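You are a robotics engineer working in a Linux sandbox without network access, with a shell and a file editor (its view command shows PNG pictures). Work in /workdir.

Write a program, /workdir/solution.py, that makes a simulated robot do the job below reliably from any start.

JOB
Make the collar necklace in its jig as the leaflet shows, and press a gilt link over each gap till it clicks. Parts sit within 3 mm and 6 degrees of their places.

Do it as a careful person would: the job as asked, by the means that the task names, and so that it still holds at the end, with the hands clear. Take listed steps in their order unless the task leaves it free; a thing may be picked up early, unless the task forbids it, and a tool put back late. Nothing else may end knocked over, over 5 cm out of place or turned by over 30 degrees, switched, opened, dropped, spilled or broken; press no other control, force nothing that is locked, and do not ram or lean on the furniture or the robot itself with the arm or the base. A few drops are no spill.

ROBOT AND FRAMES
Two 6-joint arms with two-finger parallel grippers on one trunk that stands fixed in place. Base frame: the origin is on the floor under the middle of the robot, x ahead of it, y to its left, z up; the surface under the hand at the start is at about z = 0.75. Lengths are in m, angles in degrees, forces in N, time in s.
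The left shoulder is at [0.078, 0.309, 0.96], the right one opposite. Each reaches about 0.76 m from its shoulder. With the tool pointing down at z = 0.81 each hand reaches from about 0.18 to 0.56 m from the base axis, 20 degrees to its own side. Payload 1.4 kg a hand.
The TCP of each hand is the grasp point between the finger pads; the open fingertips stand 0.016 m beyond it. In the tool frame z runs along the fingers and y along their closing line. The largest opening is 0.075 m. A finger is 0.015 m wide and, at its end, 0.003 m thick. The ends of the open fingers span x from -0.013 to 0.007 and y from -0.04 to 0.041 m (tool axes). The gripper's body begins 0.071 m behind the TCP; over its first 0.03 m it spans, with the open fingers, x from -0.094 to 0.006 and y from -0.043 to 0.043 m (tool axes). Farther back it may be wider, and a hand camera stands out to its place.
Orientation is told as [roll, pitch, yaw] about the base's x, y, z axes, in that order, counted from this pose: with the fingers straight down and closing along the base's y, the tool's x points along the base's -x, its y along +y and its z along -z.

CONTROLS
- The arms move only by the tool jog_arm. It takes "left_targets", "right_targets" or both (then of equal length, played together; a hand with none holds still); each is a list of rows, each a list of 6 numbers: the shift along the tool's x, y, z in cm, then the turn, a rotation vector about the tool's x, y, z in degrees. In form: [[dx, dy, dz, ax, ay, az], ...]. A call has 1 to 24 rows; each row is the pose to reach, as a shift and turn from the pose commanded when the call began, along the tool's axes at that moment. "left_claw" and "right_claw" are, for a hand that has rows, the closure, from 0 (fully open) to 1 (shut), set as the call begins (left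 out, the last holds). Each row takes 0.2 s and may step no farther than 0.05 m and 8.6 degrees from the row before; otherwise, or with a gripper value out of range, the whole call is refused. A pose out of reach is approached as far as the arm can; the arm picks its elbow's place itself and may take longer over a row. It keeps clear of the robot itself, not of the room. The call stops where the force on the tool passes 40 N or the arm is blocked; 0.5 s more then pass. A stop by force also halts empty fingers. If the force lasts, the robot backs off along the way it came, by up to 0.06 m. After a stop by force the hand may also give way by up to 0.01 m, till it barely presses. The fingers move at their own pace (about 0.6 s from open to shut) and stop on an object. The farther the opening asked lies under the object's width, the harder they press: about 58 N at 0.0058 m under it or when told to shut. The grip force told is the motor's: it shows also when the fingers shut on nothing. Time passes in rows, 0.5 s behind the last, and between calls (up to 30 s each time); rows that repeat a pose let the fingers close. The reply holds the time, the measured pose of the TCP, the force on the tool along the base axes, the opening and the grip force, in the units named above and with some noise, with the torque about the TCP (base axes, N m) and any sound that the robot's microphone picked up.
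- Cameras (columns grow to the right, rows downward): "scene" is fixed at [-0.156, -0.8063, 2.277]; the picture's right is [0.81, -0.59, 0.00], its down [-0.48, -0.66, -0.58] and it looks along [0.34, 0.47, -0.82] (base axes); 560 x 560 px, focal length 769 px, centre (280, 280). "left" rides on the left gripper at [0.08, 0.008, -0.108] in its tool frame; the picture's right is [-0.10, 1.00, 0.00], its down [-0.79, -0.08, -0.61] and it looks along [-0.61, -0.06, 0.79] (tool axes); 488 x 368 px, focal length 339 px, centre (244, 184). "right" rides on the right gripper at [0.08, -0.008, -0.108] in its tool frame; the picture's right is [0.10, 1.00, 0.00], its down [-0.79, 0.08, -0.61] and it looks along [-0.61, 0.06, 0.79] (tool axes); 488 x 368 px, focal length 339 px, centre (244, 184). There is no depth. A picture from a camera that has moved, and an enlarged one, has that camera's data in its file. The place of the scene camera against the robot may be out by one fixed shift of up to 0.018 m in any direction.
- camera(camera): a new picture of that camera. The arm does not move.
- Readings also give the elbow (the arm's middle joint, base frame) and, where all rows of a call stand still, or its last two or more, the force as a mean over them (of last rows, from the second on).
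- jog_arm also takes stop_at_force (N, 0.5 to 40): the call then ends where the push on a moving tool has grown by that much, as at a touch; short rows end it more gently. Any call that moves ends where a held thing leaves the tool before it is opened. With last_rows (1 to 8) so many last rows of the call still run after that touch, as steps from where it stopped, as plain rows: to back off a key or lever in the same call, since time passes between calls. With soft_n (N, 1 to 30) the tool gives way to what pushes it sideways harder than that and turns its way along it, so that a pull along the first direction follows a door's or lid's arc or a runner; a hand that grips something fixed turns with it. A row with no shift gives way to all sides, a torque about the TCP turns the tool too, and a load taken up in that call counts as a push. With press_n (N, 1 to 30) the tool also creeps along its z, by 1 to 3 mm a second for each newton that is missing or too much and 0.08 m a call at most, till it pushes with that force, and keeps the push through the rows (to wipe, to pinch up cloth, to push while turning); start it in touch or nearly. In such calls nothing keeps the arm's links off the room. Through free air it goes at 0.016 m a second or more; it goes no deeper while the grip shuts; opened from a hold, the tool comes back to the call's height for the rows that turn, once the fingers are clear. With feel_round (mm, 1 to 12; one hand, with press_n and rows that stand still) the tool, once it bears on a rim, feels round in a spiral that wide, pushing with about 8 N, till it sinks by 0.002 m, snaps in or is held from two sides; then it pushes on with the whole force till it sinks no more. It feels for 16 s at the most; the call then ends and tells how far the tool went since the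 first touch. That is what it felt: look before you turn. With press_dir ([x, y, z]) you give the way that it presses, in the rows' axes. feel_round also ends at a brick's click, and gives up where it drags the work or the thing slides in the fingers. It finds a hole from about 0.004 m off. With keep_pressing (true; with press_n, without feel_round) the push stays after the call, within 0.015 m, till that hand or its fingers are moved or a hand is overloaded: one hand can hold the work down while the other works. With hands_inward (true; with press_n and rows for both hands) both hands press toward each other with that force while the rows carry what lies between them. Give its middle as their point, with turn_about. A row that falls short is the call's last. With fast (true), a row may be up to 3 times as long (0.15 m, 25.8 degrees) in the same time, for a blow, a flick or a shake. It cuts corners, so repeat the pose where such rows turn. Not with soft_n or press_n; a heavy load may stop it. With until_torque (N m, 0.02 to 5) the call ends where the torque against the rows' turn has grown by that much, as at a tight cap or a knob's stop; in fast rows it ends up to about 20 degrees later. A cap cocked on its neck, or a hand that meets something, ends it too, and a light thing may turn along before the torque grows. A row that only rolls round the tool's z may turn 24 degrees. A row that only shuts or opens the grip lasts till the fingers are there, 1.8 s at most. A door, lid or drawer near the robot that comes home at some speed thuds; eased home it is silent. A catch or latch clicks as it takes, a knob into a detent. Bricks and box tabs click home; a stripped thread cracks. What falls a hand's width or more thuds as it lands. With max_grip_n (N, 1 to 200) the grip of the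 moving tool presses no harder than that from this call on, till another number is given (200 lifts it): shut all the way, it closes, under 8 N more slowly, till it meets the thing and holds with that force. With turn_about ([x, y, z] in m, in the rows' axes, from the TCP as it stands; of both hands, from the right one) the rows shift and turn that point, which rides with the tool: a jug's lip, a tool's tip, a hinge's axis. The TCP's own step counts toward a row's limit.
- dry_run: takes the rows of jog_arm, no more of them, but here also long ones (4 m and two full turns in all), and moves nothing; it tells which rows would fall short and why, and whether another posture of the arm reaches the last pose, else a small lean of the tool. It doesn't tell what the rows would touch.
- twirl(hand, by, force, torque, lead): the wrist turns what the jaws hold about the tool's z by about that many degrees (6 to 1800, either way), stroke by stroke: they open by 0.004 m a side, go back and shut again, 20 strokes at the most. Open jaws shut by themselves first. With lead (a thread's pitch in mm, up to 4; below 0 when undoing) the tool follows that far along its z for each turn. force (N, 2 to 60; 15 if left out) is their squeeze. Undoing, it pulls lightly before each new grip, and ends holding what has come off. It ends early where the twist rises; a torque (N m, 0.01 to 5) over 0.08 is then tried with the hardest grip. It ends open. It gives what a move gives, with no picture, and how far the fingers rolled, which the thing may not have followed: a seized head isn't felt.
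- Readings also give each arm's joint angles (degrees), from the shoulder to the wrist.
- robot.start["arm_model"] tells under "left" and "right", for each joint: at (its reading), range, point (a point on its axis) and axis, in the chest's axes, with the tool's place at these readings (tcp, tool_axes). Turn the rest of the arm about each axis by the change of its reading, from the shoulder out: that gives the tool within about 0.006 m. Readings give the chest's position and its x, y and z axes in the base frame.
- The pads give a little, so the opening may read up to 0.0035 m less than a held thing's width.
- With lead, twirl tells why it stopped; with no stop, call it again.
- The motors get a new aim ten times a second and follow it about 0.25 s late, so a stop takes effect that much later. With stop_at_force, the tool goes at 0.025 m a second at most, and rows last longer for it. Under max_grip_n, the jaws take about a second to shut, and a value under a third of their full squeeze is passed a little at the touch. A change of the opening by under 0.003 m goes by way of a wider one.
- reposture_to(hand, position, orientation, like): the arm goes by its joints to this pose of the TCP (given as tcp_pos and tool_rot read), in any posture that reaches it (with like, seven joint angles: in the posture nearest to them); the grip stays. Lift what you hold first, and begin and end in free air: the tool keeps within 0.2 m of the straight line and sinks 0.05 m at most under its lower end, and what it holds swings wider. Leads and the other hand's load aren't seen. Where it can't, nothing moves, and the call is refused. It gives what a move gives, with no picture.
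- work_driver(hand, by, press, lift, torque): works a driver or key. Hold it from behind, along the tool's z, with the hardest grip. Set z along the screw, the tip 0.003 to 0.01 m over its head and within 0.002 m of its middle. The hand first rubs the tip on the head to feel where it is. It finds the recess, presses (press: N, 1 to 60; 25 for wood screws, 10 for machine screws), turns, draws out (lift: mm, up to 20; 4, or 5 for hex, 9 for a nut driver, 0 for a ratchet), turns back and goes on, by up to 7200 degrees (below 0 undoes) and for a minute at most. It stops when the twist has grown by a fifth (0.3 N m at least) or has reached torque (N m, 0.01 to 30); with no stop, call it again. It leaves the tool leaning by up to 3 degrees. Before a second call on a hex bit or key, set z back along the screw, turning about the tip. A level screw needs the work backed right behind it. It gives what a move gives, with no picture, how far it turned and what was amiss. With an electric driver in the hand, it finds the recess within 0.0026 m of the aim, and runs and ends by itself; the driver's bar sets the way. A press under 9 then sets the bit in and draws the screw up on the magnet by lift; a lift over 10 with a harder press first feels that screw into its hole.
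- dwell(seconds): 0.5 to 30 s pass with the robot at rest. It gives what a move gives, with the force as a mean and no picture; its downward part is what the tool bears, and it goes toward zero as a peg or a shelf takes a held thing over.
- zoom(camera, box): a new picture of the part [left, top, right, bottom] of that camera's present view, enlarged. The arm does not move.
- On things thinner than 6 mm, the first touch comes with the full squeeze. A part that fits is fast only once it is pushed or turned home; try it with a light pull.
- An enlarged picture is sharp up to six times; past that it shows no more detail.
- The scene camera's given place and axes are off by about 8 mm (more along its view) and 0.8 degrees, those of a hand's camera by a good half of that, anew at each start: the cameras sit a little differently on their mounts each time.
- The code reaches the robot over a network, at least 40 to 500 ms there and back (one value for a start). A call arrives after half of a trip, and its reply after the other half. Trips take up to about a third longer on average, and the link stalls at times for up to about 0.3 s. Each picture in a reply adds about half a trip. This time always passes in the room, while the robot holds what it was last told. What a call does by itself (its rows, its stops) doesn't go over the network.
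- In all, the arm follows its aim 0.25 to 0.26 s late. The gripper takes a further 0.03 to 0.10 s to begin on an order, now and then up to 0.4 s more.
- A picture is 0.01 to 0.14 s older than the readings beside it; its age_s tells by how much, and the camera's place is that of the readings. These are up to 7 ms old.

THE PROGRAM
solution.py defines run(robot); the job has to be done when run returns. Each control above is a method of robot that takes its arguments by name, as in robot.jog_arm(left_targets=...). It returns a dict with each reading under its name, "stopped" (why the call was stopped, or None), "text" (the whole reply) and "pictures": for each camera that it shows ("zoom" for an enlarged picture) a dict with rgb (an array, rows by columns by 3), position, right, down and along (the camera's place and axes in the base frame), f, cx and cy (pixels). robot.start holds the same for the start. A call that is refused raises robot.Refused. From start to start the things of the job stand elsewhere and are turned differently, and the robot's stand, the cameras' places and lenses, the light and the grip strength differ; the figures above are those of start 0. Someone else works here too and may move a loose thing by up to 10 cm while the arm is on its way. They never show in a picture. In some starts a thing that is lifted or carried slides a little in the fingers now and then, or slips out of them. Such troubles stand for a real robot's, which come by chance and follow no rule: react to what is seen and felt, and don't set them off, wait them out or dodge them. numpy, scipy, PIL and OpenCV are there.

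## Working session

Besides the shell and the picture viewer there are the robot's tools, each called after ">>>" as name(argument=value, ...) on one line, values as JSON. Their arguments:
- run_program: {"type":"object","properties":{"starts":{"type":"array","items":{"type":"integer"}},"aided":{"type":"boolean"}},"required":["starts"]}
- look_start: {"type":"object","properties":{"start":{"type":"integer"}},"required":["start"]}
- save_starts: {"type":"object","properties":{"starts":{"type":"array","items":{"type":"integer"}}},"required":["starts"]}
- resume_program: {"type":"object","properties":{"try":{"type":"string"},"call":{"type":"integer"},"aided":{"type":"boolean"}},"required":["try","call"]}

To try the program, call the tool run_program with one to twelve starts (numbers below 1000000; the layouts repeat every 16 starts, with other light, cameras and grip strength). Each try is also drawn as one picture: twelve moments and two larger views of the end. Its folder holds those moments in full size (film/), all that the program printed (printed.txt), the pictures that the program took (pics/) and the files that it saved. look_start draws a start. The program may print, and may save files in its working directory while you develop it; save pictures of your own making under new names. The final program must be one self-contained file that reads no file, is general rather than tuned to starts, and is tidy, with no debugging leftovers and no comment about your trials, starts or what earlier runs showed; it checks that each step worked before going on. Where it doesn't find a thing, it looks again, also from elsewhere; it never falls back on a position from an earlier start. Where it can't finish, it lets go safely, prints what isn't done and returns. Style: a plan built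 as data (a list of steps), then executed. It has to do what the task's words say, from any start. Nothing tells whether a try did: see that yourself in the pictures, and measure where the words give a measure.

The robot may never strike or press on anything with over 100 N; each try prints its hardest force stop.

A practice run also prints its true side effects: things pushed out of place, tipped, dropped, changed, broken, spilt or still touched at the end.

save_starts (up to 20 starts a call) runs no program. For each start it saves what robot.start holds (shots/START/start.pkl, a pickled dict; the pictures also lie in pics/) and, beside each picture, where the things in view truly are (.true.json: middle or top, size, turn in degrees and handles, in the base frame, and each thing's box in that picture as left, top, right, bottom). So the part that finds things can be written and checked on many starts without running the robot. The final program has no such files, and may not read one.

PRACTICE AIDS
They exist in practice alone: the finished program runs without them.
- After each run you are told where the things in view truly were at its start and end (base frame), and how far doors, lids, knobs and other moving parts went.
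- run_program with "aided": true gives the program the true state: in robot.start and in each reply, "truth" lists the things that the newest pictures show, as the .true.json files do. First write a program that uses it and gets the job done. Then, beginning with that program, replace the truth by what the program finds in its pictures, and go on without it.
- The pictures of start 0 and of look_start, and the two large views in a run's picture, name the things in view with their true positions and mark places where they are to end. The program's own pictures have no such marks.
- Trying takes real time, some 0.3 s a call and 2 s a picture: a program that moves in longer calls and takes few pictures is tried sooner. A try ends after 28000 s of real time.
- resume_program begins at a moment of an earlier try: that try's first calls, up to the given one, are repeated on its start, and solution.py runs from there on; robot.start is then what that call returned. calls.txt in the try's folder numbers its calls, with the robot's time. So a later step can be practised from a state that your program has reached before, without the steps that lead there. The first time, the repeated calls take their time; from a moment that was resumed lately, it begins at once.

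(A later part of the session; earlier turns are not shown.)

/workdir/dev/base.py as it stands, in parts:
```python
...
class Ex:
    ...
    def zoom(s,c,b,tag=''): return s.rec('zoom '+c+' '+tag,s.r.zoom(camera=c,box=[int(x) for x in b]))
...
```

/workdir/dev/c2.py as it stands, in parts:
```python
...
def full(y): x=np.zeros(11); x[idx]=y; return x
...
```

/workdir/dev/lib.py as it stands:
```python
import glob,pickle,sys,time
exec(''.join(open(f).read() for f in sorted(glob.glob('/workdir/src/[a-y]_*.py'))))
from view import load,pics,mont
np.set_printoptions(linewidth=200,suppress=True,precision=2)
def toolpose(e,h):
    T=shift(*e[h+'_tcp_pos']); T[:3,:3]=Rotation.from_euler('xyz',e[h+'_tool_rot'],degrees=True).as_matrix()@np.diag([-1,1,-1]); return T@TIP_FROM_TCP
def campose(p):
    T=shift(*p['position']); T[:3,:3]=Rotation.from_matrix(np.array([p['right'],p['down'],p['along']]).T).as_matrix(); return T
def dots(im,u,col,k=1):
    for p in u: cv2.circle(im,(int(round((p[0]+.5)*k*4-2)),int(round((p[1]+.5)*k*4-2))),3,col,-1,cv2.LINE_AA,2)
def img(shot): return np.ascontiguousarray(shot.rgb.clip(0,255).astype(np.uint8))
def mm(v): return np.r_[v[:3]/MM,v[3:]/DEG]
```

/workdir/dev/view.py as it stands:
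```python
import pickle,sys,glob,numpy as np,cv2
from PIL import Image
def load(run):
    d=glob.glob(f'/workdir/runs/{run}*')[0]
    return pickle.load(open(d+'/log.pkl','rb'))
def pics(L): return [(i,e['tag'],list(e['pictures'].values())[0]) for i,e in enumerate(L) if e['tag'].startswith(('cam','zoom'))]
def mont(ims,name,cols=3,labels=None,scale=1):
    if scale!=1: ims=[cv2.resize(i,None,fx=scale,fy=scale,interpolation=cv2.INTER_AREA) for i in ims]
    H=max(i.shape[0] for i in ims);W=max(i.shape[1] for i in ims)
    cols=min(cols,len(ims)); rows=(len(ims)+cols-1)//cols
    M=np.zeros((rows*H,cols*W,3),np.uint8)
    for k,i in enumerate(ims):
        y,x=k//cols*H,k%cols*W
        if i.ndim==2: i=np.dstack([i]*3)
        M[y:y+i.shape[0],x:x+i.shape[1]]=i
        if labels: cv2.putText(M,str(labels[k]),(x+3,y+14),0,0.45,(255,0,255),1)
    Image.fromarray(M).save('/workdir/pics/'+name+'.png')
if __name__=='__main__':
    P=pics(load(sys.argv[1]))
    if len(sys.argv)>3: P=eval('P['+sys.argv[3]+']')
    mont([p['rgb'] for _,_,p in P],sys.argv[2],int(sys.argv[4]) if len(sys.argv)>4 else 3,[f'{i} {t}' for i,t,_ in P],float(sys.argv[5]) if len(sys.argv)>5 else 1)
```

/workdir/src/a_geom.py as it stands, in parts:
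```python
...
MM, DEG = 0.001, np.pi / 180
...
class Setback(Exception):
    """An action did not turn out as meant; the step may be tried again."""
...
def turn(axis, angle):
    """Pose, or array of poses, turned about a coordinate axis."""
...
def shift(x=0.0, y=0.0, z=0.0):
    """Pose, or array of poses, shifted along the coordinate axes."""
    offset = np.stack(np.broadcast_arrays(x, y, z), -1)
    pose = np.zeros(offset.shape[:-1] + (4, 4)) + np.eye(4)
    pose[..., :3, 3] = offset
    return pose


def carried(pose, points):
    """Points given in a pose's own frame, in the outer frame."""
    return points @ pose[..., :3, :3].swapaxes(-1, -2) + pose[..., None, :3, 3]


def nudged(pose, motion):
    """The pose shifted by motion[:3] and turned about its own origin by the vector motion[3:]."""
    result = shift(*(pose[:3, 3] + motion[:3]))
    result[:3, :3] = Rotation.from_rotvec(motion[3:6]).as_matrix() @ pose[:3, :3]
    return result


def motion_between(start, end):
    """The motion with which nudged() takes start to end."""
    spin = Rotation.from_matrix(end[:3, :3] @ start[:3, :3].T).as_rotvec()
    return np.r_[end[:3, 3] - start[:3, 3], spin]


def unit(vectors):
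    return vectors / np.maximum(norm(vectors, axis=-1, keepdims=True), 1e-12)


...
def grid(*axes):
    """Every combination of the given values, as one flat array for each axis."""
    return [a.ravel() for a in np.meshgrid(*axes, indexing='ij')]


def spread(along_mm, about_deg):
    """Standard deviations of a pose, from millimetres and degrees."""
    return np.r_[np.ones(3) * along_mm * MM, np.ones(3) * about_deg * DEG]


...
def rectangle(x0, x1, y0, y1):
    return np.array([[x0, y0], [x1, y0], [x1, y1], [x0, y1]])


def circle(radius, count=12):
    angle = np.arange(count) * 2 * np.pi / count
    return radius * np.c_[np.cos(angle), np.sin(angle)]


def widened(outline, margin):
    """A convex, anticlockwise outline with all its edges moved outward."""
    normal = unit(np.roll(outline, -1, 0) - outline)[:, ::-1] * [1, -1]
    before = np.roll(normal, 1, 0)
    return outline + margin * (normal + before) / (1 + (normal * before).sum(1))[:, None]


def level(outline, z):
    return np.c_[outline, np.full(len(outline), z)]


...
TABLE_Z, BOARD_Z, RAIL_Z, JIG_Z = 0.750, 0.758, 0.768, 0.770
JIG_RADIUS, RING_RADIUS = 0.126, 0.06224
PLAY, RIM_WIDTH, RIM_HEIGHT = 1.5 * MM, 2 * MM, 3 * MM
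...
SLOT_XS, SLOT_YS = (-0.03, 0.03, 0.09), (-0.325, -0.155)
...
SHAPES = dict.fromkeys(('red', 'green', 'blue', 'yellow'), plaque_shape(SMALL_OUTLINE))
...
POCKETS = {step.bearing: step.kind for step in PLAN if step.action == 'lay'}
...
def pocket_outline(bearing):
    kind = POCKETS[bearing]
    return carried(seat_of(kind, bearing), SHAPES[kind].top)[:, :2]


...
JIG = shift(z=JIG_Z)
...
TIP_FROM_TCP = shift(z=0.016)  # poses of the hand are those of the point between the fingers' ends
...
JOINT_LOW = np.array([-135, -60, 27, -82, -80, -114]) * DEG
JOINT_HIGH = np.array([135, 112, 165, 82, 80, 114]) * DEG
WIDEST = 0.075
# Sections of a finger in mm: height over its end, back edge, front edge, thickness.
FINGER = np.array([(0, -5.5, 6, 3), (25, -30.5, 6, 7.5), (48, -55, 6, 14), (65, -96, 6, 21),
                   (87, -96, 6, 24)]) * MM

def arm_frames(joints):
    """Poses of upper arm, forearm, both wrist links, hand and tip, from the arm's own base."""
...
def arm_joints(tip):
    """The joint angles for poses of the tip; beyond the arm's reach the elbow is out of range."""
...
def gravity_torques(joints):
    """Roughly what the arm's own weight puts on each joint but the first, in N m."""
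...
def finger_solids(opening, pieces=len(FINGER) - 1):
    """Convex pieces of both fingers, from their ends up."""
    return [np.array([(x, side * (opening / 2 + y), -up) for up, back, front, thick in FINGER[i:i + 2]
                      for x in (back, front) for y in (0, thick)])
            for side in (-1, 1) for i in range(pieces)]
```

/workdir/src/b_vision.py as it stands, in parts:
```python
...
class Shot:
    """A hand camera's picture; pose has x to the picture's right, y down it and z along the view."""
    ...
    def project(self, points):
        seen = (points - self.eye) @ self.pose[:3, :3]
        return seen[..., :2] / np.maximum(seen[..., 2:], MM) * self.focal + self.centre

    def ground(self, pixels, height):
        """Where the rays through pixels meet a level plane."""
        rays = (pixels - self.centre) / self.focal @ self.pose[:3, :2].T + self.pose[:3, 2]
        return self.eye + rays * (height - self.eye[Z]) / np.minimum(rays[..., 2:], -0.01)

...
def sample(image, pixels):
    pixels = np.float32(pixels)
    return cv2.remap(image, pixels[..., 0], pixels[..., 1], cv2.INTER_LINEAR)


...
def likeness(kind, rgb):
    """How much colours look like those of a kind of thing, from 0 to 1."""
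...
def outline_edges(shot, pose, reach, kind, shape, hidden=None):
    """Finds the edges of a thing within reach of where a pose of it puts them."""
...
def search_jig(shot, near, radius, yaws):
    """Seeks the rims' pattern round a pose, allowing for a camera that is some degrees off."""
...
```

View /workdir/pics/a.png

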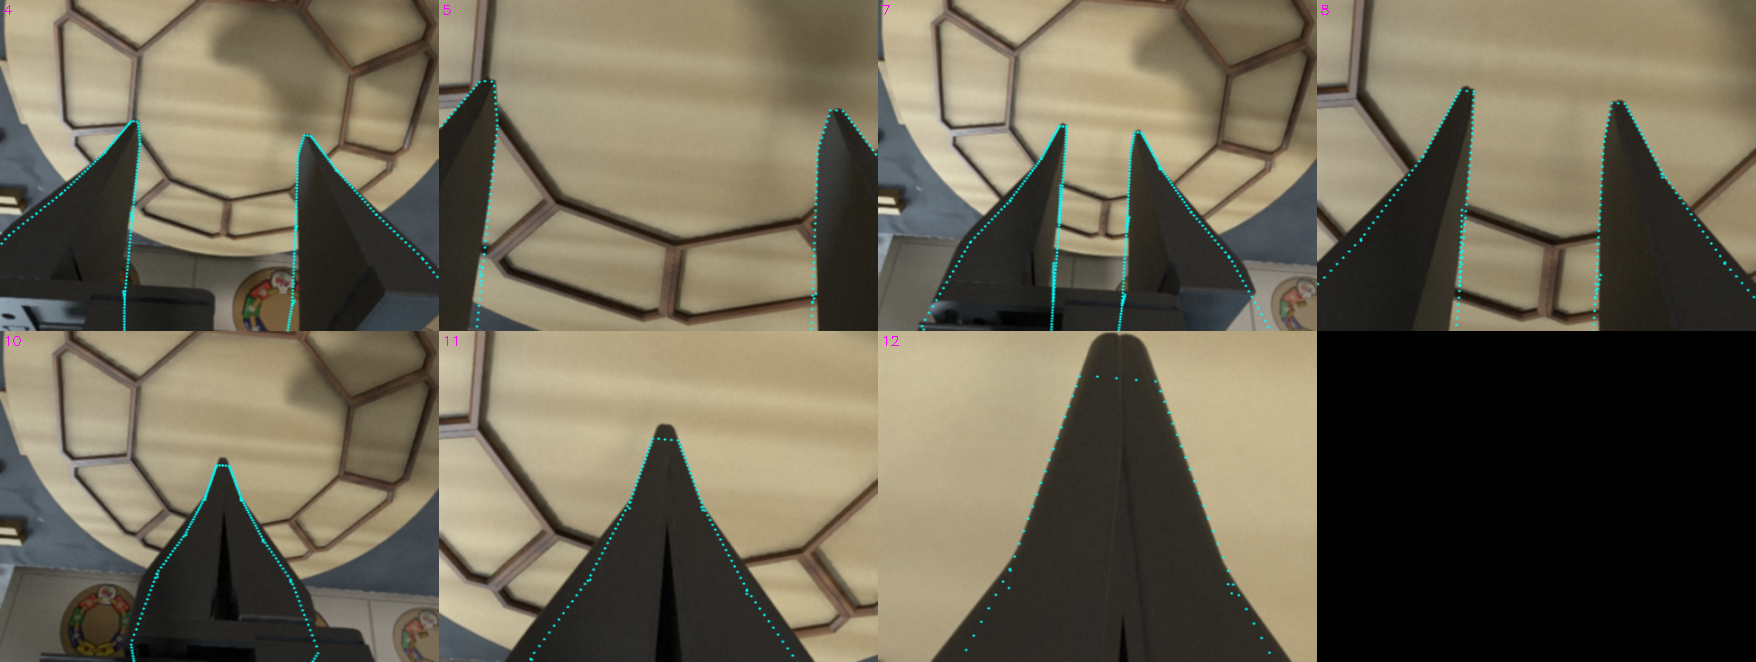

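```bash
cd /workdir/dev; cat > t3.py <<'E'
import lib
from lib import *
from scipy.optimize import minimize
L=load('008_start10'); h='right'; mount=inv(toolpose(L[0],h))@campose(L[0]['pictures'][h]); S=[]
for i,t,p in pics(L):
    if 'zoom' in t:
        s=Shot(p,np.eye(4),mount,L[i][h+'_grip_width'],np.ones(3))
        g=cv2.resize(s.rgb[...,0],None,fx=4,fy=4,interpolation=cv2.INTER_CUBIC); m=(g<118).astype(np.uint8)
        s.d=(cv2.distanceTransform(1-m,cv2.DIST_L2,5)-cv2.distanceTransform(m,cv2.DIST_L2,5))/4/s.focal*145; S.append(s)
def pts(x,w):
    t0,t1,rec,b0,b1,gap=x[3:9]; P=[]
    for sd in(-1,1):
        for u in np.linspace(2,22,11): P.append((6,sd*(w/2+t0+(t1-t0)*u/25),-u))
        P+=[(5.7,sd*(w/2+t0/2),-.3)]*3
        if w>5:
            for a in np.linspace(.15,.85,4): P.append((6+(b0-6)*a,sd*(w/2+gap),0))
            for u in np.linspace(2,22,11): P.append((b0+(b1-b0)*u/25,sd*(w/2+gap+rec*u/25),-u))
    return (np.array(P)+x[:3])*MM
def res(x):
    R=nudged(np.eye(4),np.r_[0,0,0,x[9:]*DEG])
    from scipy.ndimage import map_coordinates as mc
    return np.r_[np.concatenate([mc(s.d,((s.project(carried(R,pts(x,s.opening*1000)))+.5)*4-.5).T[::-1],order=1) for s in S]),x[9:]*.2,(x[6:8]-[-5.5,-30.5])*.1]
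r=least_squares(res,[3.6,.35,-5,2,7.5,0,-5.5,-30.5,0,0,0,0],loss='cauchy',f_scale=.1,diff_step=None,x_scale=1)
print(r.x,np.median(abs(r.fun)),np.sqrt(np.diag(inv(r.jac.T@r.jac)))*.07); print(r.fun[:58])
E
python3 t3.py
```

```text
[  4.31   0.34  -6.14   1.76   6.98   1.29  -5.05 -31.19  -0.68   0.19  -0.99   0.45] 0.1854674071073532 [0.12 0.02 0.15 0.05 0.1  0.07 0.09 0.13 0.05 0.08 0.16 0.07]
[-0.84 -0.74 -1.08 -0.51 -0.57 -0.55 -0.23 -0.14  0.01  0.    0.   -1.1  -1.1  -1.1  -0.03 -0.06 -0.86 -2.2   0.01 -0.13 -0.18 -0.18 -0.33 -0.35 -0.27 -0.25 -0.23 -0.68 -0.06 -0.88 -0.71 -0.61 -0.49
 -0.37 -0.29 -0.2  -0.85  0.    0.    0.   -1.26 -1.26 -1.26 -0.16 -0.08 -0.07  0.08  0.18  0.12 -0.   -0.22 -1.83 -4.08 -2.32 -0.47 -0.06  0.11  0.13]
```

```bash
cd /workdir/src; python3 - <<'E'
s=open('a_geom.py').read()
s=s.replace("(0, -5.5, 6, 3), (25, -30.5, 6, 7.5), (48, -55, 6, 14), (65, -96, 6, 21),\n                   (87, -96, 6, 24)","(0, -5.5, 6, 2.2), (25, -30.5, 6, 7.2), (48, -55, 6, 15.5), (65, -96, 6, 22),\n                   (87, -96, 6, 24)")
open('a_geom.py','w').write(s)
E
cat > c_room.py <<'E'
# --------------------------------------------------------------------------------------- obstacles

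class Relief:
    """The height of everything on the table, in cells of a millimetre."""
    CORNER, CELLS = np.array([-0.7, -0.85]), (1150, 1700)

    def __init__(self, heights):
        self.grown = {0: heights}

    @classmethod
    def of_bench(cls, robot_place):
        heights = np.full(cls.CELLS, TABLE_Z, np.float32)
        relief = cls(heights)
        relief.add(rectangle(-0.175, 0.135, -0.37, 0.37), BOARD_Z)
        relief.add(circle(JIG_RADIUS, 60), JIG_Z)
        for quarter in range(4):
            stop = carried(turn(Z, quarter * np.pi / 2), level(rectangle(0.127, 0.135, -0.02, 0.02), 0))
            relief.add(stop[:, :2], RAIL_Z)
        for x, side in itertools.product(SLOT_XS, (-1, 1)):
            relief.add(rectangle(x + side * 0.003, x + side * 0.009, *SLOT_YS), RAIL_Z)
        for bearing in POCKETS:
            rim = cls.cells(widened(pocket_outline(bearing), PLAY + RIM_WIDTH / 2))
            cv2.polylines(heights, [rim[:, ::-1].copy()], True, JIG_Z + RIM_HEIGHT)
        relief.add(rectangle(0.192, 0.45, -0.85, 0.85), 0.795)  # other people's things lie behind the board
        relief.add(rectangle(0.245, 0.45, -0.85, 0.85), 0.87)
        for side, start in ((1, 0.44), (-1, 0.55)):
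            relief.add(rectangle(-0.25, 0.45, side * start, side * 0.85), 0.82)
        for x in np.arange(0.137, 0.29, 0.002):  # the leaflet leans back
            relief.add(rectangle(x, 0.3, -0.185, 0.245), 0.765 + (x - 0.137) * 1.7)
        plate = carried(robot_place, level(rectangle(-0.2, 0.155, -0.5, 0.5), 0))
        relief.add(plate[:, :2], 0.905)
        return relief

    @classmethod
    def cells(cls, points):
        return ((points[..., :2] - cls.CORNER) / MM).round().clip(0, np.array(cls.CELLS) - 1).astype(np.int32)

    def add(self, outline, height):
        cells = self.cells(outline)
        low, high = cells.min(0), cells.max(0) + 1
        window = self.grown[0][low[X]:high[X], low[Y]:high[Y]]
        block = np.zeros_like(window)
        cv2.fillConvexPoly(block, cv2.convexHull((cells - low)[:, ::-1].copy()), float(height))
        np.maximum(window, block, out=window)

    def with_parts(self, parts):
        relief = Relief(self.grown[0].copy())
        for part in parts:
            for solid in SHAPES[part.kind].solids:
                points = carried(part.pose, solid)
                relief.add(points[:, :2], points[:, Z].max())
        return relief

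    def height(self, points, margin_mm=0):
        """The highest thing within a margin of the points' places."""
        if margin_mm not in self.grown:
            disc = cv2.getStructuringElement(cv2.MORPH_ELLIPSE, (2 * margin_mm + 1,) * 2)
            self.grown[margin_mm] = cv2.dilate(self.grown[0], disc)
        cells = self.cells(points)
        return self.grown[margin_mm][cells[..., X], cells[..., Y]]

    def gap(self, points, margin_mm=0):
        return points[..., Z] - self.height(points, margin_mm)

    def hides(self, points, eye):
        """Which points cannot be seen from the eye."""
        path = points[:, None] + unit(eye - points)[:, None] * np.arange(1, 40)[:, None] * MM
        return (self.gap(path) < -1.2 * MM).any(1)


def hand_points(opening):
    """Points on the fingers, the palm and the camera, in the tip's frame."""
    ups = np.array([0, 3, 6, 10, 14, 19, 25, 36, 48, 65, 87]) * MM
    backs, fronts, thicks = (np.interp(ups, FINGER[:, 0], FINGER[:, k]) for k in (1, 2, 3))
    fingers = [(x, side * (opening / 2 + y), -up) for up, back, front, thick in zip(ups, backs, fronts, thicks)
               for x in np.linspace(back, front, 3) for y in (0, max(thick, 3 * MM)) for side in (-1, 1)]
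    camera = [(x, y, -up) for x, up in ((0.06, 0.1), (0.099, 0.123), (0.115, 0.145)) for y in (-0.032, 0, 0.032)]
    return np.array(fingers + camera)


def arm_points(joints):
    """Points round the forearm and the wrist, from the arm's own base."""
    _, fore, pitch, wrist, _, _ = arm_frames(joints)
    ring = level(circle(0.04, 8), 0)
    round_fore = np.vstack([ring + [-0.03, 0, z] for z in (0.12, 0.18, 0.24)])
    round_pitch = np.vstack([ring[:, [0, 2, 1]] + [0, y, 0] for y in (-0.04, 0.04)])
    round_wrist = np.vstack([ring + [0, 0, 0.08], ring + [0, 0, 0.04]]
                            + [ring[:, [2, 0, 1]] + [x, 0, 0] for x in (-0.095, -0.05, 0.035)])
    return np.concatenate([carried(fore, round_fore), carried(pitch, round_pitch), carried(wrist, round_wrist)], -2)


def hand_gap(relief, tips, opening, margin_mm):
    """How far the hand is from touching anything; points far from the tip are granted less."""
    points = hand_points(opening)
    return (relief.gap(carried(tips, points), margin_mm) - 0.035 * norm(points[:, [X, Z]], axis=1)).min(-1)


E
cat > d_arm.py <<'E'
# ------------------------------------------------------------------------------------------ an arm

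# How an arm truly stands: its base in the work frame, errors of its joint readings, its give under
# its own weight, and the turn of its camera about the tip.
Errors = namedtuple('Errors', 'base joints sag camera')
ERROR_DOUBT = Errors(spread(np.array([300, 300, 12]), np.array([1, 1, 10])), np.r_[0.01, [2.5] * 5] * DEG,
                     np.array([0.1, 0.3, 0.3, 0.3, 0.3]) * DEG, np.full(3, 0.5 * DEG))
FRICTION = np.array([0.1, 0.32, 0.12, 0.18, 0.16, 0.18]) * DEG  # how far the joints stop short of their aim
BACKLASH = 0.13 * DEG  # of the first joint


class Arm:
    """Moves one arm by poses in the work frame and takes its camera's pictures."""

    def __init__(self, robot, name, side):
        self.robot, self.name, self.side = robot, name, side
        self.told_base = shift(0.06, 0.3 * side, 0.96)
        self.errors = Errors(*(np.zeros_like(doubt) for doubt in ERROR_DOUBT))
        self.balance = np.ones(3)
        self.slack = 0.0
        self.sounds = []
        self.joints = self.aim = self.told_joints(self.told_tip(robot.start))
        self.read(robot.start)
        self.mount = self.told_mount = inv(self.told_tip(robot.start)) @ self.told_camera(robot.start['pictures'][name])

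    # -- readings

    def told_tip(self, reply):
        tcp = shift(*reply[self.name + '_tcp_pos'])
        tcp[:3, :3] = Rotation.from_euler('xyz', reply[self.name + '_tool_rot'], degrees=True).as_matrix()
        return tcp @ turn(Y, np.pi) @ TIP_FROM_TCP

    @staticmethod
    def told_camera(picture):
        pose = shift(*picture['position'])
        pose[:3, :3] = Rotation.from_matrix(np.c_[picture['right'], picture['down'], picture['along']]).as_matrix()
        return pose

    def told_joints(self, tip):
        return arm_joints(inv(self.told_base) @ tip)

    def note_joints(self, joints):
        self.slack = np.clip(self.slack + joints[0] - self.joints[0], -BACKLASH, BACKLASH)
        self.joints = joints

    def read(self, reply):
        self.note_joints(self.told_joints(self.told_tip(reply)))
        self.opening = reply[self.name + '_grip_width']
        self.force = np.array(reply[self.name + '_wrist_force'])

    # -- the calibrated model

    @property
    def base(self):
        return nudged(self.told_base, self.errors.base)

    @property
    def posture(self):
        """The joint readings without the backlash."""
        return self.joints - np.eye(6)[0] * self.slack

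    @property
    def tip(self):
        return self.tip_at(self.posture)

    @property
    def camera_mount(self):
        return nudged(np.eye(4), np.r_[0, 0, 0, self.errors.camera]) @ self.mount

    def sag_at(self, joints):
        return np.insert(self.errors.sag * gravity_torques(joints), 0, 0, axis=-1)

    def tip_at(self, joints):
        return self.base @ arm_frames(joints + self.errors.joints + self.sag_at(joints))[-1]

    def joints_for(self, tips):
        joints = arm_joints(inv(self.base) @ tips) - self.errors.joints
        return joints - self.sag_at(joints)

    def ease(self, tips):
        """How far the joints stay from their limits at these poses; below zero they are out of reach."""
        joints = arm_joints(inv(self.base) @ tips) - self.errors.joints
        return np.minimum(joints - JOINT_LOW, JOINT_HIGH - joints).min(-1)

    def body_gap(self, relief, tips):
        return relief.gap(carried(self.base, arm_points(arm_joints(inv(self.base) @ tips))), 4).min(-1)

    def calibrate(self, sightings):
        """Fits the arm's errors to sightings: pairs of a posture and the jig's pose in the camera."""
        postures, seen = (np.array(column) for column in zip(*sightings))
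        doubt = np.concatenate(ERROR_DOUBT)
        noise = [spread(0.4, 0.1) * max(1, norm(pose[:3, 3]) / 0.28) for pose in seen]

        def misfit(scaled):
            self.errors = Errors(*np.split(scaled * doubt, np.cumsum([len(d) for d in ERROR_DOUBT])[:-1]))
            jigs = self.tip_at(postures) @ self.camera_mount @ seen
            return np.r_[np.ravel([motion_between(JIG, jig) / n for jig, n in zip(jigs, noise)]), scaled]

        rough = least_squares(misfit, np.concatenate(self.errors) / doubt, method='lm', max_nfev=200)
        misfit(least_squares(misfit, rough.x, loss='cauchy', f_scale=3, max_nfev=8).x)

    # -- motion

    def play(self, postures, opening=None, **options):
        """Runs through a list of postures; tells whether the robot let it run to the end."""
        if opening is not None:
            options[self.name + '_claw'] = float(np.clip(1 - opening / WIDEST, 0, 1))
        for first in range(0, len(postures), 24):
            chunk = np.array([self.aim, *postures[first:first + 24]])
            tcps = arm_frames(chunk)[-1] @ inv(TIP_FROM_TCP)
            rows = [motion_between(np.eye(4), step) / spread(10, 1) for step in inv(tcps[0]) @ tcps[1:]]
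            reply = self.robot.jog_arm(**{self.name + '_targets': np.array(rows).tolist()}, **options)
            self.read(reply)
            self.sounds += [word for word in ('click', 'thud') if word in reply['text']]
            if reply['stopped'] or 'commanded pose is now' in reply['text']:
                self.aim = self.joints
                return False
            self.aim = chunk[-1]
        return True

    def sweep(self, path, pace=1.0, opening=None):
        """Follows a finely divided path of postures, starting and ending gently."""
        tips = arm_frames(path)[-1]
        steps = np.array([motion_between(a, b) for a, b in zip(tips, tips[1:])])
        effort = np.maximum(norm(steps[:, :3], axis=1) / 0.044, norm(steps[:, 3:], axis=1) / (7.8 * DEG))
        progress = np.r_[0, np.cumsum(np.maximum(effort, abs(np.diff(path, axis=0)).max(1) / (12 * DEG)))]
        rows = np.arange(int(progress[-1] / pace) + 3)
        marks = np.cumsum(np.minimum(np.minimum(rows, rows[::-1]) + 1, 3))
        postures = np.array([np.interp(marks / marks[-1] * progress[-1], progress, q) for q in path.T]).T
        if not self.play(postures, opening):
            raise Setback(f'the {self.name} arm was stopped on its way')

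    def travel(self, goal, relief, opening=None, load=None):
        """Goes to a posture by the smallest detour that clears everything; load: points of a held part."""
        part = np.linspace(0, 1, 61)[:, None]
        hump = np.minimum(5 * np.minimum(part, 1 - part), 1)
        openings = {self.opening, self.opening if opening is None else opening}
        best, best_path = -np.inf, None
        for lift, fold in itertools.product((0, 2, 4, 7, 11, 16, 24, 35), (0, 0.8, -0.6)):
            path = self.aim + (goal - self.aim) * part + hump * lift * DEG * np.array([0, -1, fold, 0, 0, 0])
            tips = self.tip_at(path)
            gaps = [self.body_gap(relief, tips)] + [hand_gap(relief, tips, o, 4) for o in openings]
            if load is not None:
                gaps.append(relief.gap(carried(tips, load), 4).min(-1))
            gap = np.min(gaps, axis=0)
            from_ends = [norm(tips[:, :3, 3] - tips[end, :3, 3], axis=1) for end in (0, -1)]
            wanted = np.minimum(gap[0] + 0.1 * from_ends[0], gap[-1] + 0.1 * from_ends[1]).clip(None, 0.018)
            spare = (gap - wanted).min()
            if spare > best:
                best, best_path = spare, path
            if spare > -2 * MM:
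                break
        self.sweep(best_path, 1.0 if load is None else 0.8, opening)

    def slide(self, tip, step=5 * MM, opening=None, bias=0.0):
        """Goes straight to a pose, aiming past it by the joints' friction; tells whether it ran freely."""
        start = self.tip
        motion = motion_between(start, tip)
        count = max(2, int(np.ceil(max(norm(motion[:3]) / step, norm(motion[3:]) / (4 * DEG)))))
        postures = self.joints_for(np.array([nudged(start, motion * (k + 1) / count) for k in range(count)]))
        way = ((postures - self.posture) / (0.1 * DEG)).clip(-1, 1)
        postures[:, 0] += way[:, 0] * BACKLASH + (1 - abs(way[:, 0])) * self.slack
        return self.play(postures + way * FRICTION + bias, opening)

    def settle(self, tip, level_mm=0.7, height_mm=1.0, tries=8):
        """Corrects the hand's place until it is within the tolerances; tells whether it got there."""
        bias = np.zeros(6)
        for attempt in range(tries + 1):
            miss = (tip[:3, 3] - self.tip[:3, 3]) / MM
            if norm(miss[:2]) < level_mm and abs(miss[Z]) < height_mm:
                return True
            if attempt == tries or not self.slide(tip, bias=bias):
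                return False
            bias += (0.35 * (self.joints_for(tip) - self.posture)).clip(-0.1 * DEG, 0.1 * DEG)

    def set_jaws(self, opening, **options):
        self.play([self.aim] * 3, opening, **options)

    # -- pictures

    def shoot(self, point=None, width=0.1):
        """A picture: the whole view, or enlarged to so many metres round a point."""
        if point is None:
            reply = self.robot.camera(camera=self.name)
        else:
            whole = self.robot.start['pictures'][self.name]
            seen = carried(inv(self.tip @ self.camera_mount), point[None])[0]
            size = np.array(whole['rgb'].shape[1::-1])
            half = size / 2 * np.clip(width * whole['f'] / seen[Z] / size[0], 0.2, 0.95)
            middle = np.clip(seen[:2] / seen[Z] * whole['f'] + [whole['cx'], whole['cy']], half, size - half)
            reply = self.robot.zoom(camera=self.name, box=[int(v) for v in np.r_[middle - half, middle + half]])
        picture, = reply['pictures'].values()
        self.note_joints(self.told_joints(self.told_camera(picture) @ inv(self.told_mount)))
        return Shot(picture, self.tip, self.camera_mount, self.opening, self.balance)

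    def viewpoints(self, point, relief, distances, slants, rolls=(0,), above=0.3, room=0.02):
        """Free poses that show a point beyond the fingertips, with the direction from it to the camera."""
        bearing, slant, roll, distance = grid(np.arange(-180, 180, 15), slants, rolls, distances)
        cameras = (shift(*point) @ turn(Z, (bearing + 90) * DEG) @ turn(X, np.pi - slant * DEG)
                   @ turn(Z, np.pi + roll * DEG) @ shift(z=-distance) @ turn(X, -above))
        tips = cameras @ inv(self.camera_mount)
        tips = tips[self.ease(tips) > 2 * DEG]
        gaps = [self.body_gap(relief, tips)] + [hand_gap(relief, tips, opening, 4) for opening in (0, WIDEST)]
        tips = tips[np.min(gaps, axis=0) > room]
        return tips, (tips @ self.camera_mount)[:, :3, 3] - point


E
cd ../dev; python3 - <<'E'
from lib import *
L=load('009_start17')
class R: start=L[0]
a=Arm(R,'left',1)
t=time.time(); rel=Relief.of_bench(shift(-.46,.05)); print(time.time()-t)
a.errors=a.errors._replace(base=np.r_[-.46,.05,0,0,0,0])
print(a.joints/DEG,a.tip,a.mount)
for az,sl in((0,37.6),(0,0)):
    c=turn(Z,(az+90)*DEG)@turn(X,np.pi-sl*DEG)@turn(Z,np.pi); print((c@inv(a.mount)))
print(turn(X,-.3).T@[0,0,1,0])
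t=time.time(); T,v=a.viewpoints(JIG[:3,3],rel,(.24,.32,.45),(10,25,40,55),(-25,0,25)); print(len(T),time.time()-t)
E
```

```text
0.014552593231201172
[18.61  6.01 99.64 74.54 -1.01 18.61] [[-1.    0.   -0.01 -0.16]
 [ 0.    1.    0.02  0.45]
 [ 0.01  0.02 -1.    0.96]
 [ 0.    0.    0.    1.  ]] [[-0.1  -0.79 -0.61  0.08]
 [ 1.   -0.08 -0.06  0.01]
 [ 0.   -0.61  0.79 -0.12]
 [ 0.    0.    0.    1.  ]]
[[ 0.25  0.02  0.97  0.1 ]
 [ 0.1  -1.   -0.    0.  ]
 [ 0.96  0.09 -0.25 -0.11]
 [ 0.    0.    0.    1.  ]]
[[ 0.79  0.08  0.61  0.01]
 [ 0.1  -1.   -0.    0.  ]
 [ 0.61  0.06 -0.79 -0.15]
 [ 0.    0.    0.    1.  ]]
[ 0.   -0.3   0.96  0.  ]
49 0.018889427185058594
```

```bash
cd /workdir/src; sed -i 's/turn(Z, np.pi + roll \* DEG)/turn(Z, roll * DEG)/' d_arm.py; cat > e_bench.py <<'E'
# ------------------------------------------------------------------------- getting to know the bench

class Bench:
    """Both arms, what is known of the things on the table, and the ways to find out more."""

    def __init__(self, robot):
        self.left, self.right = self.arms = Arm(robot, 'left', 1), Arm(robot, 'right', -1)
        self.parts = []
        self.active = None
        self.ground = None

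    def relief(self, without=None):
        return self.ground.with_parts(part for part in self.parts if part is not without)

    def park(self, arm):
        """Takes an arm up and out to its own side."""
        rest = np.array([60 * arm.side, -8, 108, 76, 0, 0]) * DEG
        if self.ground is None:
            arm.sweep(np.linspace(arm.aim, rest, 40))
        else:
            arm.travel(rest, self.relief())

    def take_turn(self, arm):
        if self.active not in (None, arm):
            self.park(self.active)
        self.active = arm

    def calibrate(self):
        for arm in self.arms:
            self.park(arm)
        for arm in self.arms:
            self.take_turn(arm)
            sightings = [self.first_sighting(arm)]
            tried = [arm.posture]
            while len(sightings) < 11 and len(tried) < 24:
                arm.calibrate(sightings)
                self.ground = Relief.of_bench(arm.base @ inv(arm.told_base))
                if len(sightings) >= 4 and arm.mount is arm.told_mount:
                    self.find_fingers(arm)
                room = 0.06 if arm.mount is arm.told_mount else 0.03
                tips, _ = arm.viewpoints(JIG[:3, 3], self.ground, (0.22, 0.28, 0.35, 0.43), (5, 20, 35, 45, 55),
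                                         (-30, 0, 30), 0.25, room)
                postures = arm.joints_for(tips)
                novelty = norm((postures[:, None] - tried) * [2.5, 1.5, 1, 1, 1, 0.6], axis=2).min(1)
                tried.append(postures[novelty.argmax()])
                arm.travel(tried[-1], self.ground)
                shot = arm.shoot()
                fit = search_jig(shot, JIG, 0.06, np.arange(-10, 11, 5) * DEG)
                if fit.matched > max(50, 0.5 * fit.in_sight):
                    sightings.append((arm.posture, inv(shot.pose) @ fit.pose))
            if len(sightings) < 7 or arm.mount is arm.told_mount:
                raise Setback(f'the {arm.name} camera does not show the jig and the fingers well enough')
            arm.calibrate(sightings)
            arm.sightings = sightings

    def first_sighting(self, arm):
        """Looks for the jig from high above the table ahead, and takes the colour balance from its wood."""
        for x, y in ((0.43, 0), (0.5, -0.08), (0.35, 0.08), (0.5, 0.15), (0.35, -0.15)):
            point = np.array([x, y, JIG_Z])
            tips, _ = arm.viewpoints(point, Relief(np.zeros(Relief.CELLS, np.float32)), (0.42, 0.46), (35, 42, 50),
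                                     above=0.2)
            postures = arm.joints_for(tips)
            arm.sweep(np.linspace(arm.aim, postures[arm.ease(tips).argmax()], 40), opening=0.0)
            shot = arm.shoot()
            fit = search_jig(shot, shift(*point), 0.16, np.arange(-20, 20, 5) * DEG)
            turned = [refine(fit.pose @ turn(Z, k * 40 * DEG), spread(5, 2), [shot], rim_edges, (1.5,))
                      for k in (0, 1, -1)]
            fit = max(turned, key=lambda f: f.matched - 0.5 * f.in_sight + 4 * (f is turned[0]))
            if fit.matched > max(50, 0.5 * fit.in_sight):
                wood = sample(shot.rgb, shot.project(carried(fit.pose, level(circle(0.08, 99), 0)))[None])
                colour = np.median(wood[likeness('wood', wood) > 0.5], axis=0)
                arm.balance = np.array([1.11, 1, 0.77]) * colour[1] / colour
                arm.errors = arm.errors._replace(base=motion_between(arm.told_base, JIG @ inv(fit.pose) @ arm.told_base))
                return arm.posture, inv(shot.pose) @ fit.pose
        raise Setback(f'the {arm.name} camera does not find the jig')

    def find_fingers(self, arm):
        """Measures where the fingertips are in the camera, against the bright wood of the jig."""
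        tips, views = arm.viewpoints(JIG[:3, 3], self.ground, (0.2, 0.22, 0.25, 0.3), (20, 30, 40, 50, 60),
                                     above=0.08, room=0.025)
        cost = norm(views, axis=1) / unit(views)[:, Z] ** 0.5
        arm.travel(arm.joints_for(tips[cost.argmin()]), self.ground)
        shots = []
        for opening in (0.06, 0.04, 0.02):
            arm.set_jaws(opening)
            shot = arm.shoot(carried(arm.tip, np.array([[0, 0, -0.01]]))[0], 0.11)
            shot.pose, shot.free = arm.told_mount, np.ones_like(shot.free)
            shots.append(shot)

        def find_edges(shot, pose, reach):
            fingers = Shape(finger_solids(shot.opening, 1), None, None)
            return outline_edges(shot, pose, reach, 'finger', fingers, lambda p, _: p[:, Z] < pose[Z, 3] - 0.016)

        fits = [refine(shift(-0.5 * depth, 0, 0.85 * depth), spread(10, 0.01), shots, find_edges,
                       (8, 6, 4, 2, 1.5, 1, 0.6)) for depth in (-0.012, 0, 0.012)]
        fit = max(fits, key=lambda f: f.matched)
        if fit.matched > 0.6 * fit.in_sight:
            arm.mount = inv(fit.pose) @ arm.told_mount
        arm.set_jaws(0.0)


E
cat > z_dev.py <<'E'
# ===== DEV LOGGING
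import pickle, time, traceback
np.set_printoptions(linewidth=200, suppress=True, precision=2)
LOG = dict(calls=[], shots=[], notes=[], fits=[], states=[])
def mm(v): return np.r_[v[:3] / MM, v[3:] / DEG]
def note(*a):
    LOG['notes'].append(f"[{len(LOG['calls'])}/{len(LOG['shots'])}] " + ' '.join(str(x) for x in a))
class Spy:
    def __init__(s, robot):
        s.robot = robot; s.start = robot.start; s.Refused = robot.Refused; LOG['start'] = robot.start; s.truth = robot.start.get('truth')
    def __getattr__(s, name):
        def call(**k):
            r = getattr(s.robot, name)(**k)
            if r.get('truth'): s.truth = r['truth']
            LOG['calls'].append((name, k, {a: b for a, b in r.items() if a != 'pictures'})); s.last = r
            return r
        return call
_shot_init = Shot.__init__
def _init(s, picture, tip, mount, opening, balance):
    _shot_init(s, picture, tip, mount, opening, balance); s.index = len(LOG['shots'])
    p = dict(picture); p['rgb'] = cv2.imencode('.png', picture['rgb'])[1]
    LOG['shots'].append((p, tip, mount, opening, balance, len(LOG['calls'])))
Shot.__init__ = _init
_refine = refine
def refine(guess, doubt, shots, find_edges, reaches_mm, prior=None):
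    f = _refine(guess, doubt, shots, find_edges, reaches_mm, prior)
    import sys
    fr = sys._getframe(1); kind = fr.f_locals.get('kind') if fr.f_code.co_name == 'fit_part' else None
    who = (fr.f_back if kind else fr).f_code.co_name
    LOG['fits'].append(dict(who=who, kind=kind, shots=[s.index for s in shots], cams=[s.pose for s in shots], guess=guess, pose=f.pose, matched=f.matched, n=f.in_sight))
    return f
def dump():
    pickle.dump(LOG, open('log.pkl', 'wb')); open('notes.txt', 'w').write('\n'.join(LOG['notes']) + '\n')
def run(robot):
    try: main(Spy(robot))
    except Exception: note(traceback.format_exc()); print(traceback.format_exc()[-400:])
    finally: dump()
E
cat > ../dev/x1.py <<'E'
def main(robot):
    b=Bench(robot); truth=robot.start['truth']; b.calibrate()
    J=[t for c in LOG['calls'] for t in c[2].get('truth') or [] if t['name']=='necklace jig']
    J=np.array(J[0]['centre'])*[1,1,0] if J else None
    for arm in b.arms:
        note(arm.name,'J',J,mm(arm.errors.base),arm.errors.joints/DEG,arm.errors.sag/DEG,arm.errors.camera/DEG,(arm.mount-arm.told_mount)[:3,3]/MM)
        for q,K in arm.sightings: note('  ',(q/DEG).round(),mm(motion_between(JIG,arm.tip_at(q)@arm.camera_mount@K)))
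        LOG['states'].append((arm.name,arm.sightings,arm.mount,tuple(arm.errors)))
    if J is None: J=np.r_[-(b.left.errors.base[:2]+b.right.errors.base[:2])/2,0]; J=((J-[.011,0,0])/.05).round()*.05+[.011,0,0]
    LOG['J']=J; LOG['looks']=[]
    for arm in b.arms[::-1]:
        b.take_turn(arm)
        tips,views=arm.viewpoints(JIG[:3,3],b.ground,(.2,.24),(30,45,55))
        arm.travel(arm.joints_for(tips[arm.ease(tips).argmax()]),b.ground,.07)
        for d in (.5,.3,-.15,-.15,-.15,-.15,-.3,.15,.15,.15,.15):
            arm.play([arm.aim+np.eye(6)[0]*d*DEG]*2); s=arm.shoot(); f=refine(JIG,spread(5,np.array([.01,.01,1])),[s],rim_edges,(4,2,1.2))
            note('lash',(arm.joints/DEG)[0].round(2),round(arm.slack/DEG,2),mm(motion_between(JIG,f.pose)),round(f.matched),f.in_sight)
        for t in truth:
            if ('painted' in t['name'])!=(arm is b.left) or not ('plaque' in t['name'] or 'link' in t['name']): continue
            P=np.array(t['centre'])-J; first=None; idx=[]
            for sl in (15,50):
                tips,views=arm.viewpoints(P,b.ground,(.2,.24,.28),(15,30,45,55),room=.028)
                if not len(tips): note('noview',P); continue
                Q=arm.joints_for(tips); v=unit(views)
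                cost=abs(np.arccos(v[:,2])/DEG-sl)/15+norm(Q-arm.aim,axis=1)*.5+norm(views,axis=1)*10
                if first is not None: cost+=3*(v@first).clip(.6,1)
                k=cost.argmin(); first=v[k]
                try: arm.travel(Q[k],b.ground)
                except Setback as e: note(e,robot.last['stopped'],robot.last['text'][:300])
                idx.append(arm.shoot(P,.14).index)
            LOG['looks'].append((t,P,idx))
E
cat > ../build.sh <<'E'
#!/bin/bash
# build.sh [experiment.py]  -> dev build ; build.sh final -> clean
cd /workdir
if [ "$1" = final ]; then cat src/[a-y]_*.py | grep -v '^ *note(' > solution.py
else { cat src/[a-y]_*.py; echo "main = globals().get('run')"; cat src/z_dev.py $@; } > solution.py; fi
python3 -m py_compile solution.py && wc -l solution.py
E
chmod +x ../build.sh; ../build.sh dev/x1.py
```

```text
942 solution.py
```

>>> run_program(starts=[17,18,23,30], aided=true)

```text
start 17: the program ran to its end; ended at 278 s after 179 calls; force stops 0; side effects: none; picture: runs/012_start17/film.png
truly, at the start (base frame, m): centre plaque middle [0.318, -0.339, 0.763], turned -166.0 degrees; painted plaque middle [0.417, 0.316, 0.763], turned -105.0 degrees; painted plaque middle [0.567, 0.312, 0.763], turned -22.0 degrees; painted plaque middle [0.294, 0.162, 0.763], turned 38.0 degrees; painted plaque middle [0.507, 0.136, 0.763], turned 102.0 degrees; painted plaque middle [0.305, 0.273, 0.763], turned -160.0 degrees; painted plaque middle [0.405, 0.124, 0.763], turned -42.0 degrees; painted plaque middle [0.29, 0.085, 0.763], turned -82.0 degrees; painted plaque middle [0.521, 0.221, 0.763], turned 125.0 degrees; gilt link middle [0.582, -0.282, 0.766], turned 8.0 degrees; gilt link middle [0.568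, -0.406, 0.766], turned 20.0 degrees; gilt link middle [0.516, -0.281, 0.764], turned -155.0 degrees; gilt link middle [0.45, -0.333, 0.766], turned 126.0 degrees; gilt link middle [0.295, -0.259, 0.766], turned -37.0 degrees; gilt link middle [0.52, -0.429, 0.761], turned 56.0 degrees; gilt link middle [0.4, -0.267, 0.764], turned 99.0 degrees
truly, at the end (base frame, m): centre plaque middle [0.318, -0.339, 0.763], turned -166.0 degrees; painted plaque middle [0.417, 0.316, 0.763], turned -105.0 degrees; painted plaque middle [0.567, 0.312, 0.763], turned -22.0 degrees; painted plaque middle [0.294, 0.162, 0.763], turned 38.0 degrees; painted plaque middle [0.507, 0.136, 0.763], turned 102.0 degrees; painted plaque middle [0.305, 0.273, 0.763], turned -160.0 degrees; painted plaque middle [0.405, 0.124, 0.763], turned -42.0 degrees; painted plaque middle [0.29, 0.085, 0.763], turned -82.0 degrees; painted plaque middle [0.521, 0.221, 0.763], turned 125.0 degrees; gilt link middle [0.582, -0.282, 0.766], turned 8.0 degrees; gilt link middle [0.568, -0.406, 0.766], turned 20.0 degrees; gilt link middle [0.516, -0.281, 0.764], turned -155.0 degrees; gilt link middle [0.45, -0.333, 0.766], turned 126.0 degrees; gilt link middle [0.295, -0.259, 0.766], turned -37.0 degrees; gilt link middle [0.52, -0.429, 0.761], turned 56.0 degrees; gilt link middle [0.4, -0.267, 0.764], turned 99.0 degrees

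start 18: the program ran to its end; ended at 279 s after 175 calls; force stops 0; side effects: none; picture: runs/012_start18/film.png
truly, at the start (base frame, m): centre plaque middle [0.258, -0.36, 0.763], turned 1.0 degrees; painted plaque middle [0.447, 0.09, 0.763], turned 90.0 degrees; painted plaque middle [0.281, 0.178, 0.763], turned 157.0 degrees; painted plaque middle [0.392, 0.177, 0.763], turned -138.0 degrees; painted plaque middle [0.311, 0.09, 0.763], turned 90.0 degrees; painted plaque middle [0.394, 0.279, 0.762], turned -35.0 degrees; painted plaque middle [0.487, 0.247, 0.763], turned -112.0 degrees; gilt link middle [0.515, -0.355, 0.758], turned -46.0 degrees; gilt link middle [0.46, -0.459, 0.766], turned -75.0 degrees; gilt link middle [0.412, -0.367, 0.766], turned -90.0 degrees; gilt link middle [0.313, -0.499, 0.758], turned 124.0 degrees; gilt link middle [0.392, -0.454, 0.766], turned -162.0 degrees; gilt link middle [0.241, -0.424, 0.766], turned 41.0 degrees; gilt link middle [0.272, -0.273, 0.766], turned 10.0 degrees; gilt link middle [0.352, -0.284, 0.766], turned -110.0 degrees; necklace jig middle [0.361, -0.1, 0.765], turned -90.0 degrees
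truly, at the end (base frame, m): centre plaque middle [0.258, -0.36, 0.763], turned 1.0 degrees; painted plaque middle [0.447, 0.09, 0.763], turned 90.0 degrees; painted plaque middle [0.281, 0.178, 0.763], turned 157.0 degrees; painted plaque middle [0.392, 0.177, 0.763], turned -138.0 degrees; painted plaque middle [0.311, 0.09, 0.763], turned 90.0 degrees; painted plaque middle [0.394, 0.279, 0.762], turned -35.0 degrees; painted plaque middle [0.487, 0.247, 0.763], turned -112.0 degrees; gilt link middle [0.515, -0.355, 0.758], turned -46.0 degrees; gilt link middle [0.46, -0.459, 0.766], turned -75.0 degrees; gilt link middle [0.412, -0.367, 0.766], turned -90.0 degrees; gilt link middle [0.313, -0.499, 0.758], turned 124.0 degrees; gilt link middle [0.392, -0.454, 0.766], turned -162.0 degrees; gilt link middle [0.241, -0.424, 0.766], turned 41.0 degrees; gilt link middle [0.175, -0.356, 0.758], turned -89.0 degrees; gilt link middle [0.272, -0.273, 0.766], turned 10.0 degrees; gilt link middle [0.352, -0.284, 0.766], turned -110.0 degrees

start 23: the program ran to its end; ended at 266 s after 177 calls; force stops 0; side effects: none; picture: runs/012_start23/film.png
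truly, at the start (base frame, m): centre plaque middle [0.356, -0.286, 0.763], turned -98.0 degrees; painted plaque middle [0.441, 0.221, 0.763], turned -9.0 degrees; painted plaque middle [0.597, 0.14, 0.763], turned 90.0 degrees; painted plaque middle [0.362, 0.306, 0.763], turned -105.0 degrees; painted plaque middle [0.488, 0.135, 0.763], turned -38.0 degrees; painted plaque middle [0.436, 0.336, 0.761], turned 32.0 degrees; painted plaque middle [0.52, 0.324, 0.762], turned 175.0 degrees; painted plaque middle [0.393, 0.14, 0.763], turned 90.0 degrees; painted plaque middle [0.573, 0.271, 0.763], turned 1.0 degrees; gilt link middle [0.699, -0.396, 0.761], turned 139.0 degrees; gilt link middle [0.611, -0.208, 0.768], turned -123.0 degrees; gilt link middle [0.676, -0.286, 0.756], turned -74.0 degrees; gilt link middle [0.348, -0.192, 0.766], turned -22.0 degrees; gilt link middle [0.438, -0.301, 0.766], turned 45.0 degrees; gilt link middle [0.509, -0.434, 0.758], turned 164.0 degrees; gilt link middle [0.387, -0.398, 0.766], turned -134.0 degrees
truly, at the end (base frame, m): centre plaque middle [0.356, -0.286, 0.763], turned -98.0 degrees; painted plaque middle [0.597, 0.14, 0.763], turned 90.0 degrees; painted plaque middle [0.488, 0.135, 0.763], turned -38.0 degrees; painted plaque middle [0.436, 0.336, 0.761], turned 32.0 degrees; painted plaque middle [0.52, 0.324, 0.762], turned 175.0 degrees; painted plaque middle [0.573, 0.271, 0.763], turned 1.0 degrees; gilt link middle [0.699, -0.396, 0.761], turned 139.0 degrees; gilt link middle [0.611, -0.208, 0.768], turned -123.0 degrees; gilt link middle [0.676, -0.286, 0.756], turned -74.0 degrees; gilt link middle [0.438, -0.301, 0.766], turned 45.0 degrees; gilt link middle [0.509, -0.434, 0.758], turned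 164.0 degrees; gilt link middle [0.387, -0.398, 0.766], turned -134.0 degrees; gilt link middle [0.52, -0.361, 0.764], turned -91.0 degrees; gilt link middle [0.445, -0.406, 0.766], turned -142.0 degrees; mixing dish middle [0.74, 0.25, 0.763], turned -60.0 degrees; painted t-shirt middle [0.453, 0.489, 0.782], its own corners (two of the hem, then the upper outer ends) [[0.374, 0.485, 0.751], [0.446, 0.493, 0.751], [0.502, 0.391, 0.751], [0.398, 0.566, 0.751]], the middle of its top edge [0.537, 0.467, 0.755], 20% lying open

start 30: the program ran to its end; ended at 298 s after 176 calls; force stops 0; side effects: none; picture: runs/012_start30/film.png
truly, at the start (base frame, m): centre plaque middle [0.421, -0.253, 0.763], turned 99.0 degrees; painted plaque middle [0.422, 0.128, 0.763], turned 129.0 degrees; painted plaque middle [0.597, 0.14, 0.763], turned 90.0 degrees; painted plaque middle [0.477, 0.339, 0.755], turned -2.0 degrees; painted plaque middle [0.524, 0.126, 0.763], turned 15.0 degrees; painted plaque middle [0.393, 0.247, 0.763], turned 88.0 degrees; painted plaque middle [0.331, 0.094, 0.762], turned 92.0 degrees; painted plaque middle [0.341, 0.292, 0.763], turned -89.0 degrees; painted plaque middle [0.628, 0.231, 0.763], turned -3.0 degrees; gilt link middle [0.687, -0.286, 0.758], turned -136.0 degrees; gilt link middle [0.608, -0.206, 0.768], turned -23.0 degrees; gilt link middle [0.638, -0.404, 0.766], turned 59.0 degrees; gilt link middle [0.541, -0.23, 0.768], turned -70.0 degrees; gilt link middle [0.451, -0.356, 0.766], turned 60.0 degrees; gilt link middle [0.318, -0.21, 0.758], turned -135.0 degrees; gilt link middle [0.566, -0.377, 0.766], turned -175.0 degrees
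truly, at the end (base frame, m): centre plaque middle [0.421, -0.253, 0.763], turned 99.0 degrees; painted plaque middle [0.422, 0.128, 0.763], turned 129.0 degrees; painted plaque middle [0.597, 0.14, 0.763], turned 90.0 degrees; painted plaque middle [0.477, 0.339, 0.755], turned -2.0 degrees; painted plaque middle [0.331, 0.094, 0.762], turned 92.0 degrees; painted plaque middle [0.341, 0.292, 0.763], turned -89.0 degrees; painted plaque middle [0.628, 0.231, 0.763], turned -3.0 degrees; gilt link middle [0.687, -0.286, 0.758], turned -136.0 degrees; gilt link middle [0.608, -0.206, 0.768], turned -23.0 degrees; gilt link middle [0.638, -0.404, 0.766], turned 59.0 degrees; gilt link middle [0.541, -0.23, 0.768], turned -70.0 degrees; gilt link middle [0.451, -0.356, 0.766], turned 60.0 degrees; gilt link middle [0.318, -0.21, 0.758], turned -135.0 degrees; gilt link middle [0.566, -0.377, 0.766], turned -175.0 degrees; gilt link middle [0.392, -0.402, 0.766], turned -44.0 degrees; gilt link middle [0.415, -0.448, 0.758], turned 33.0 degrees
```

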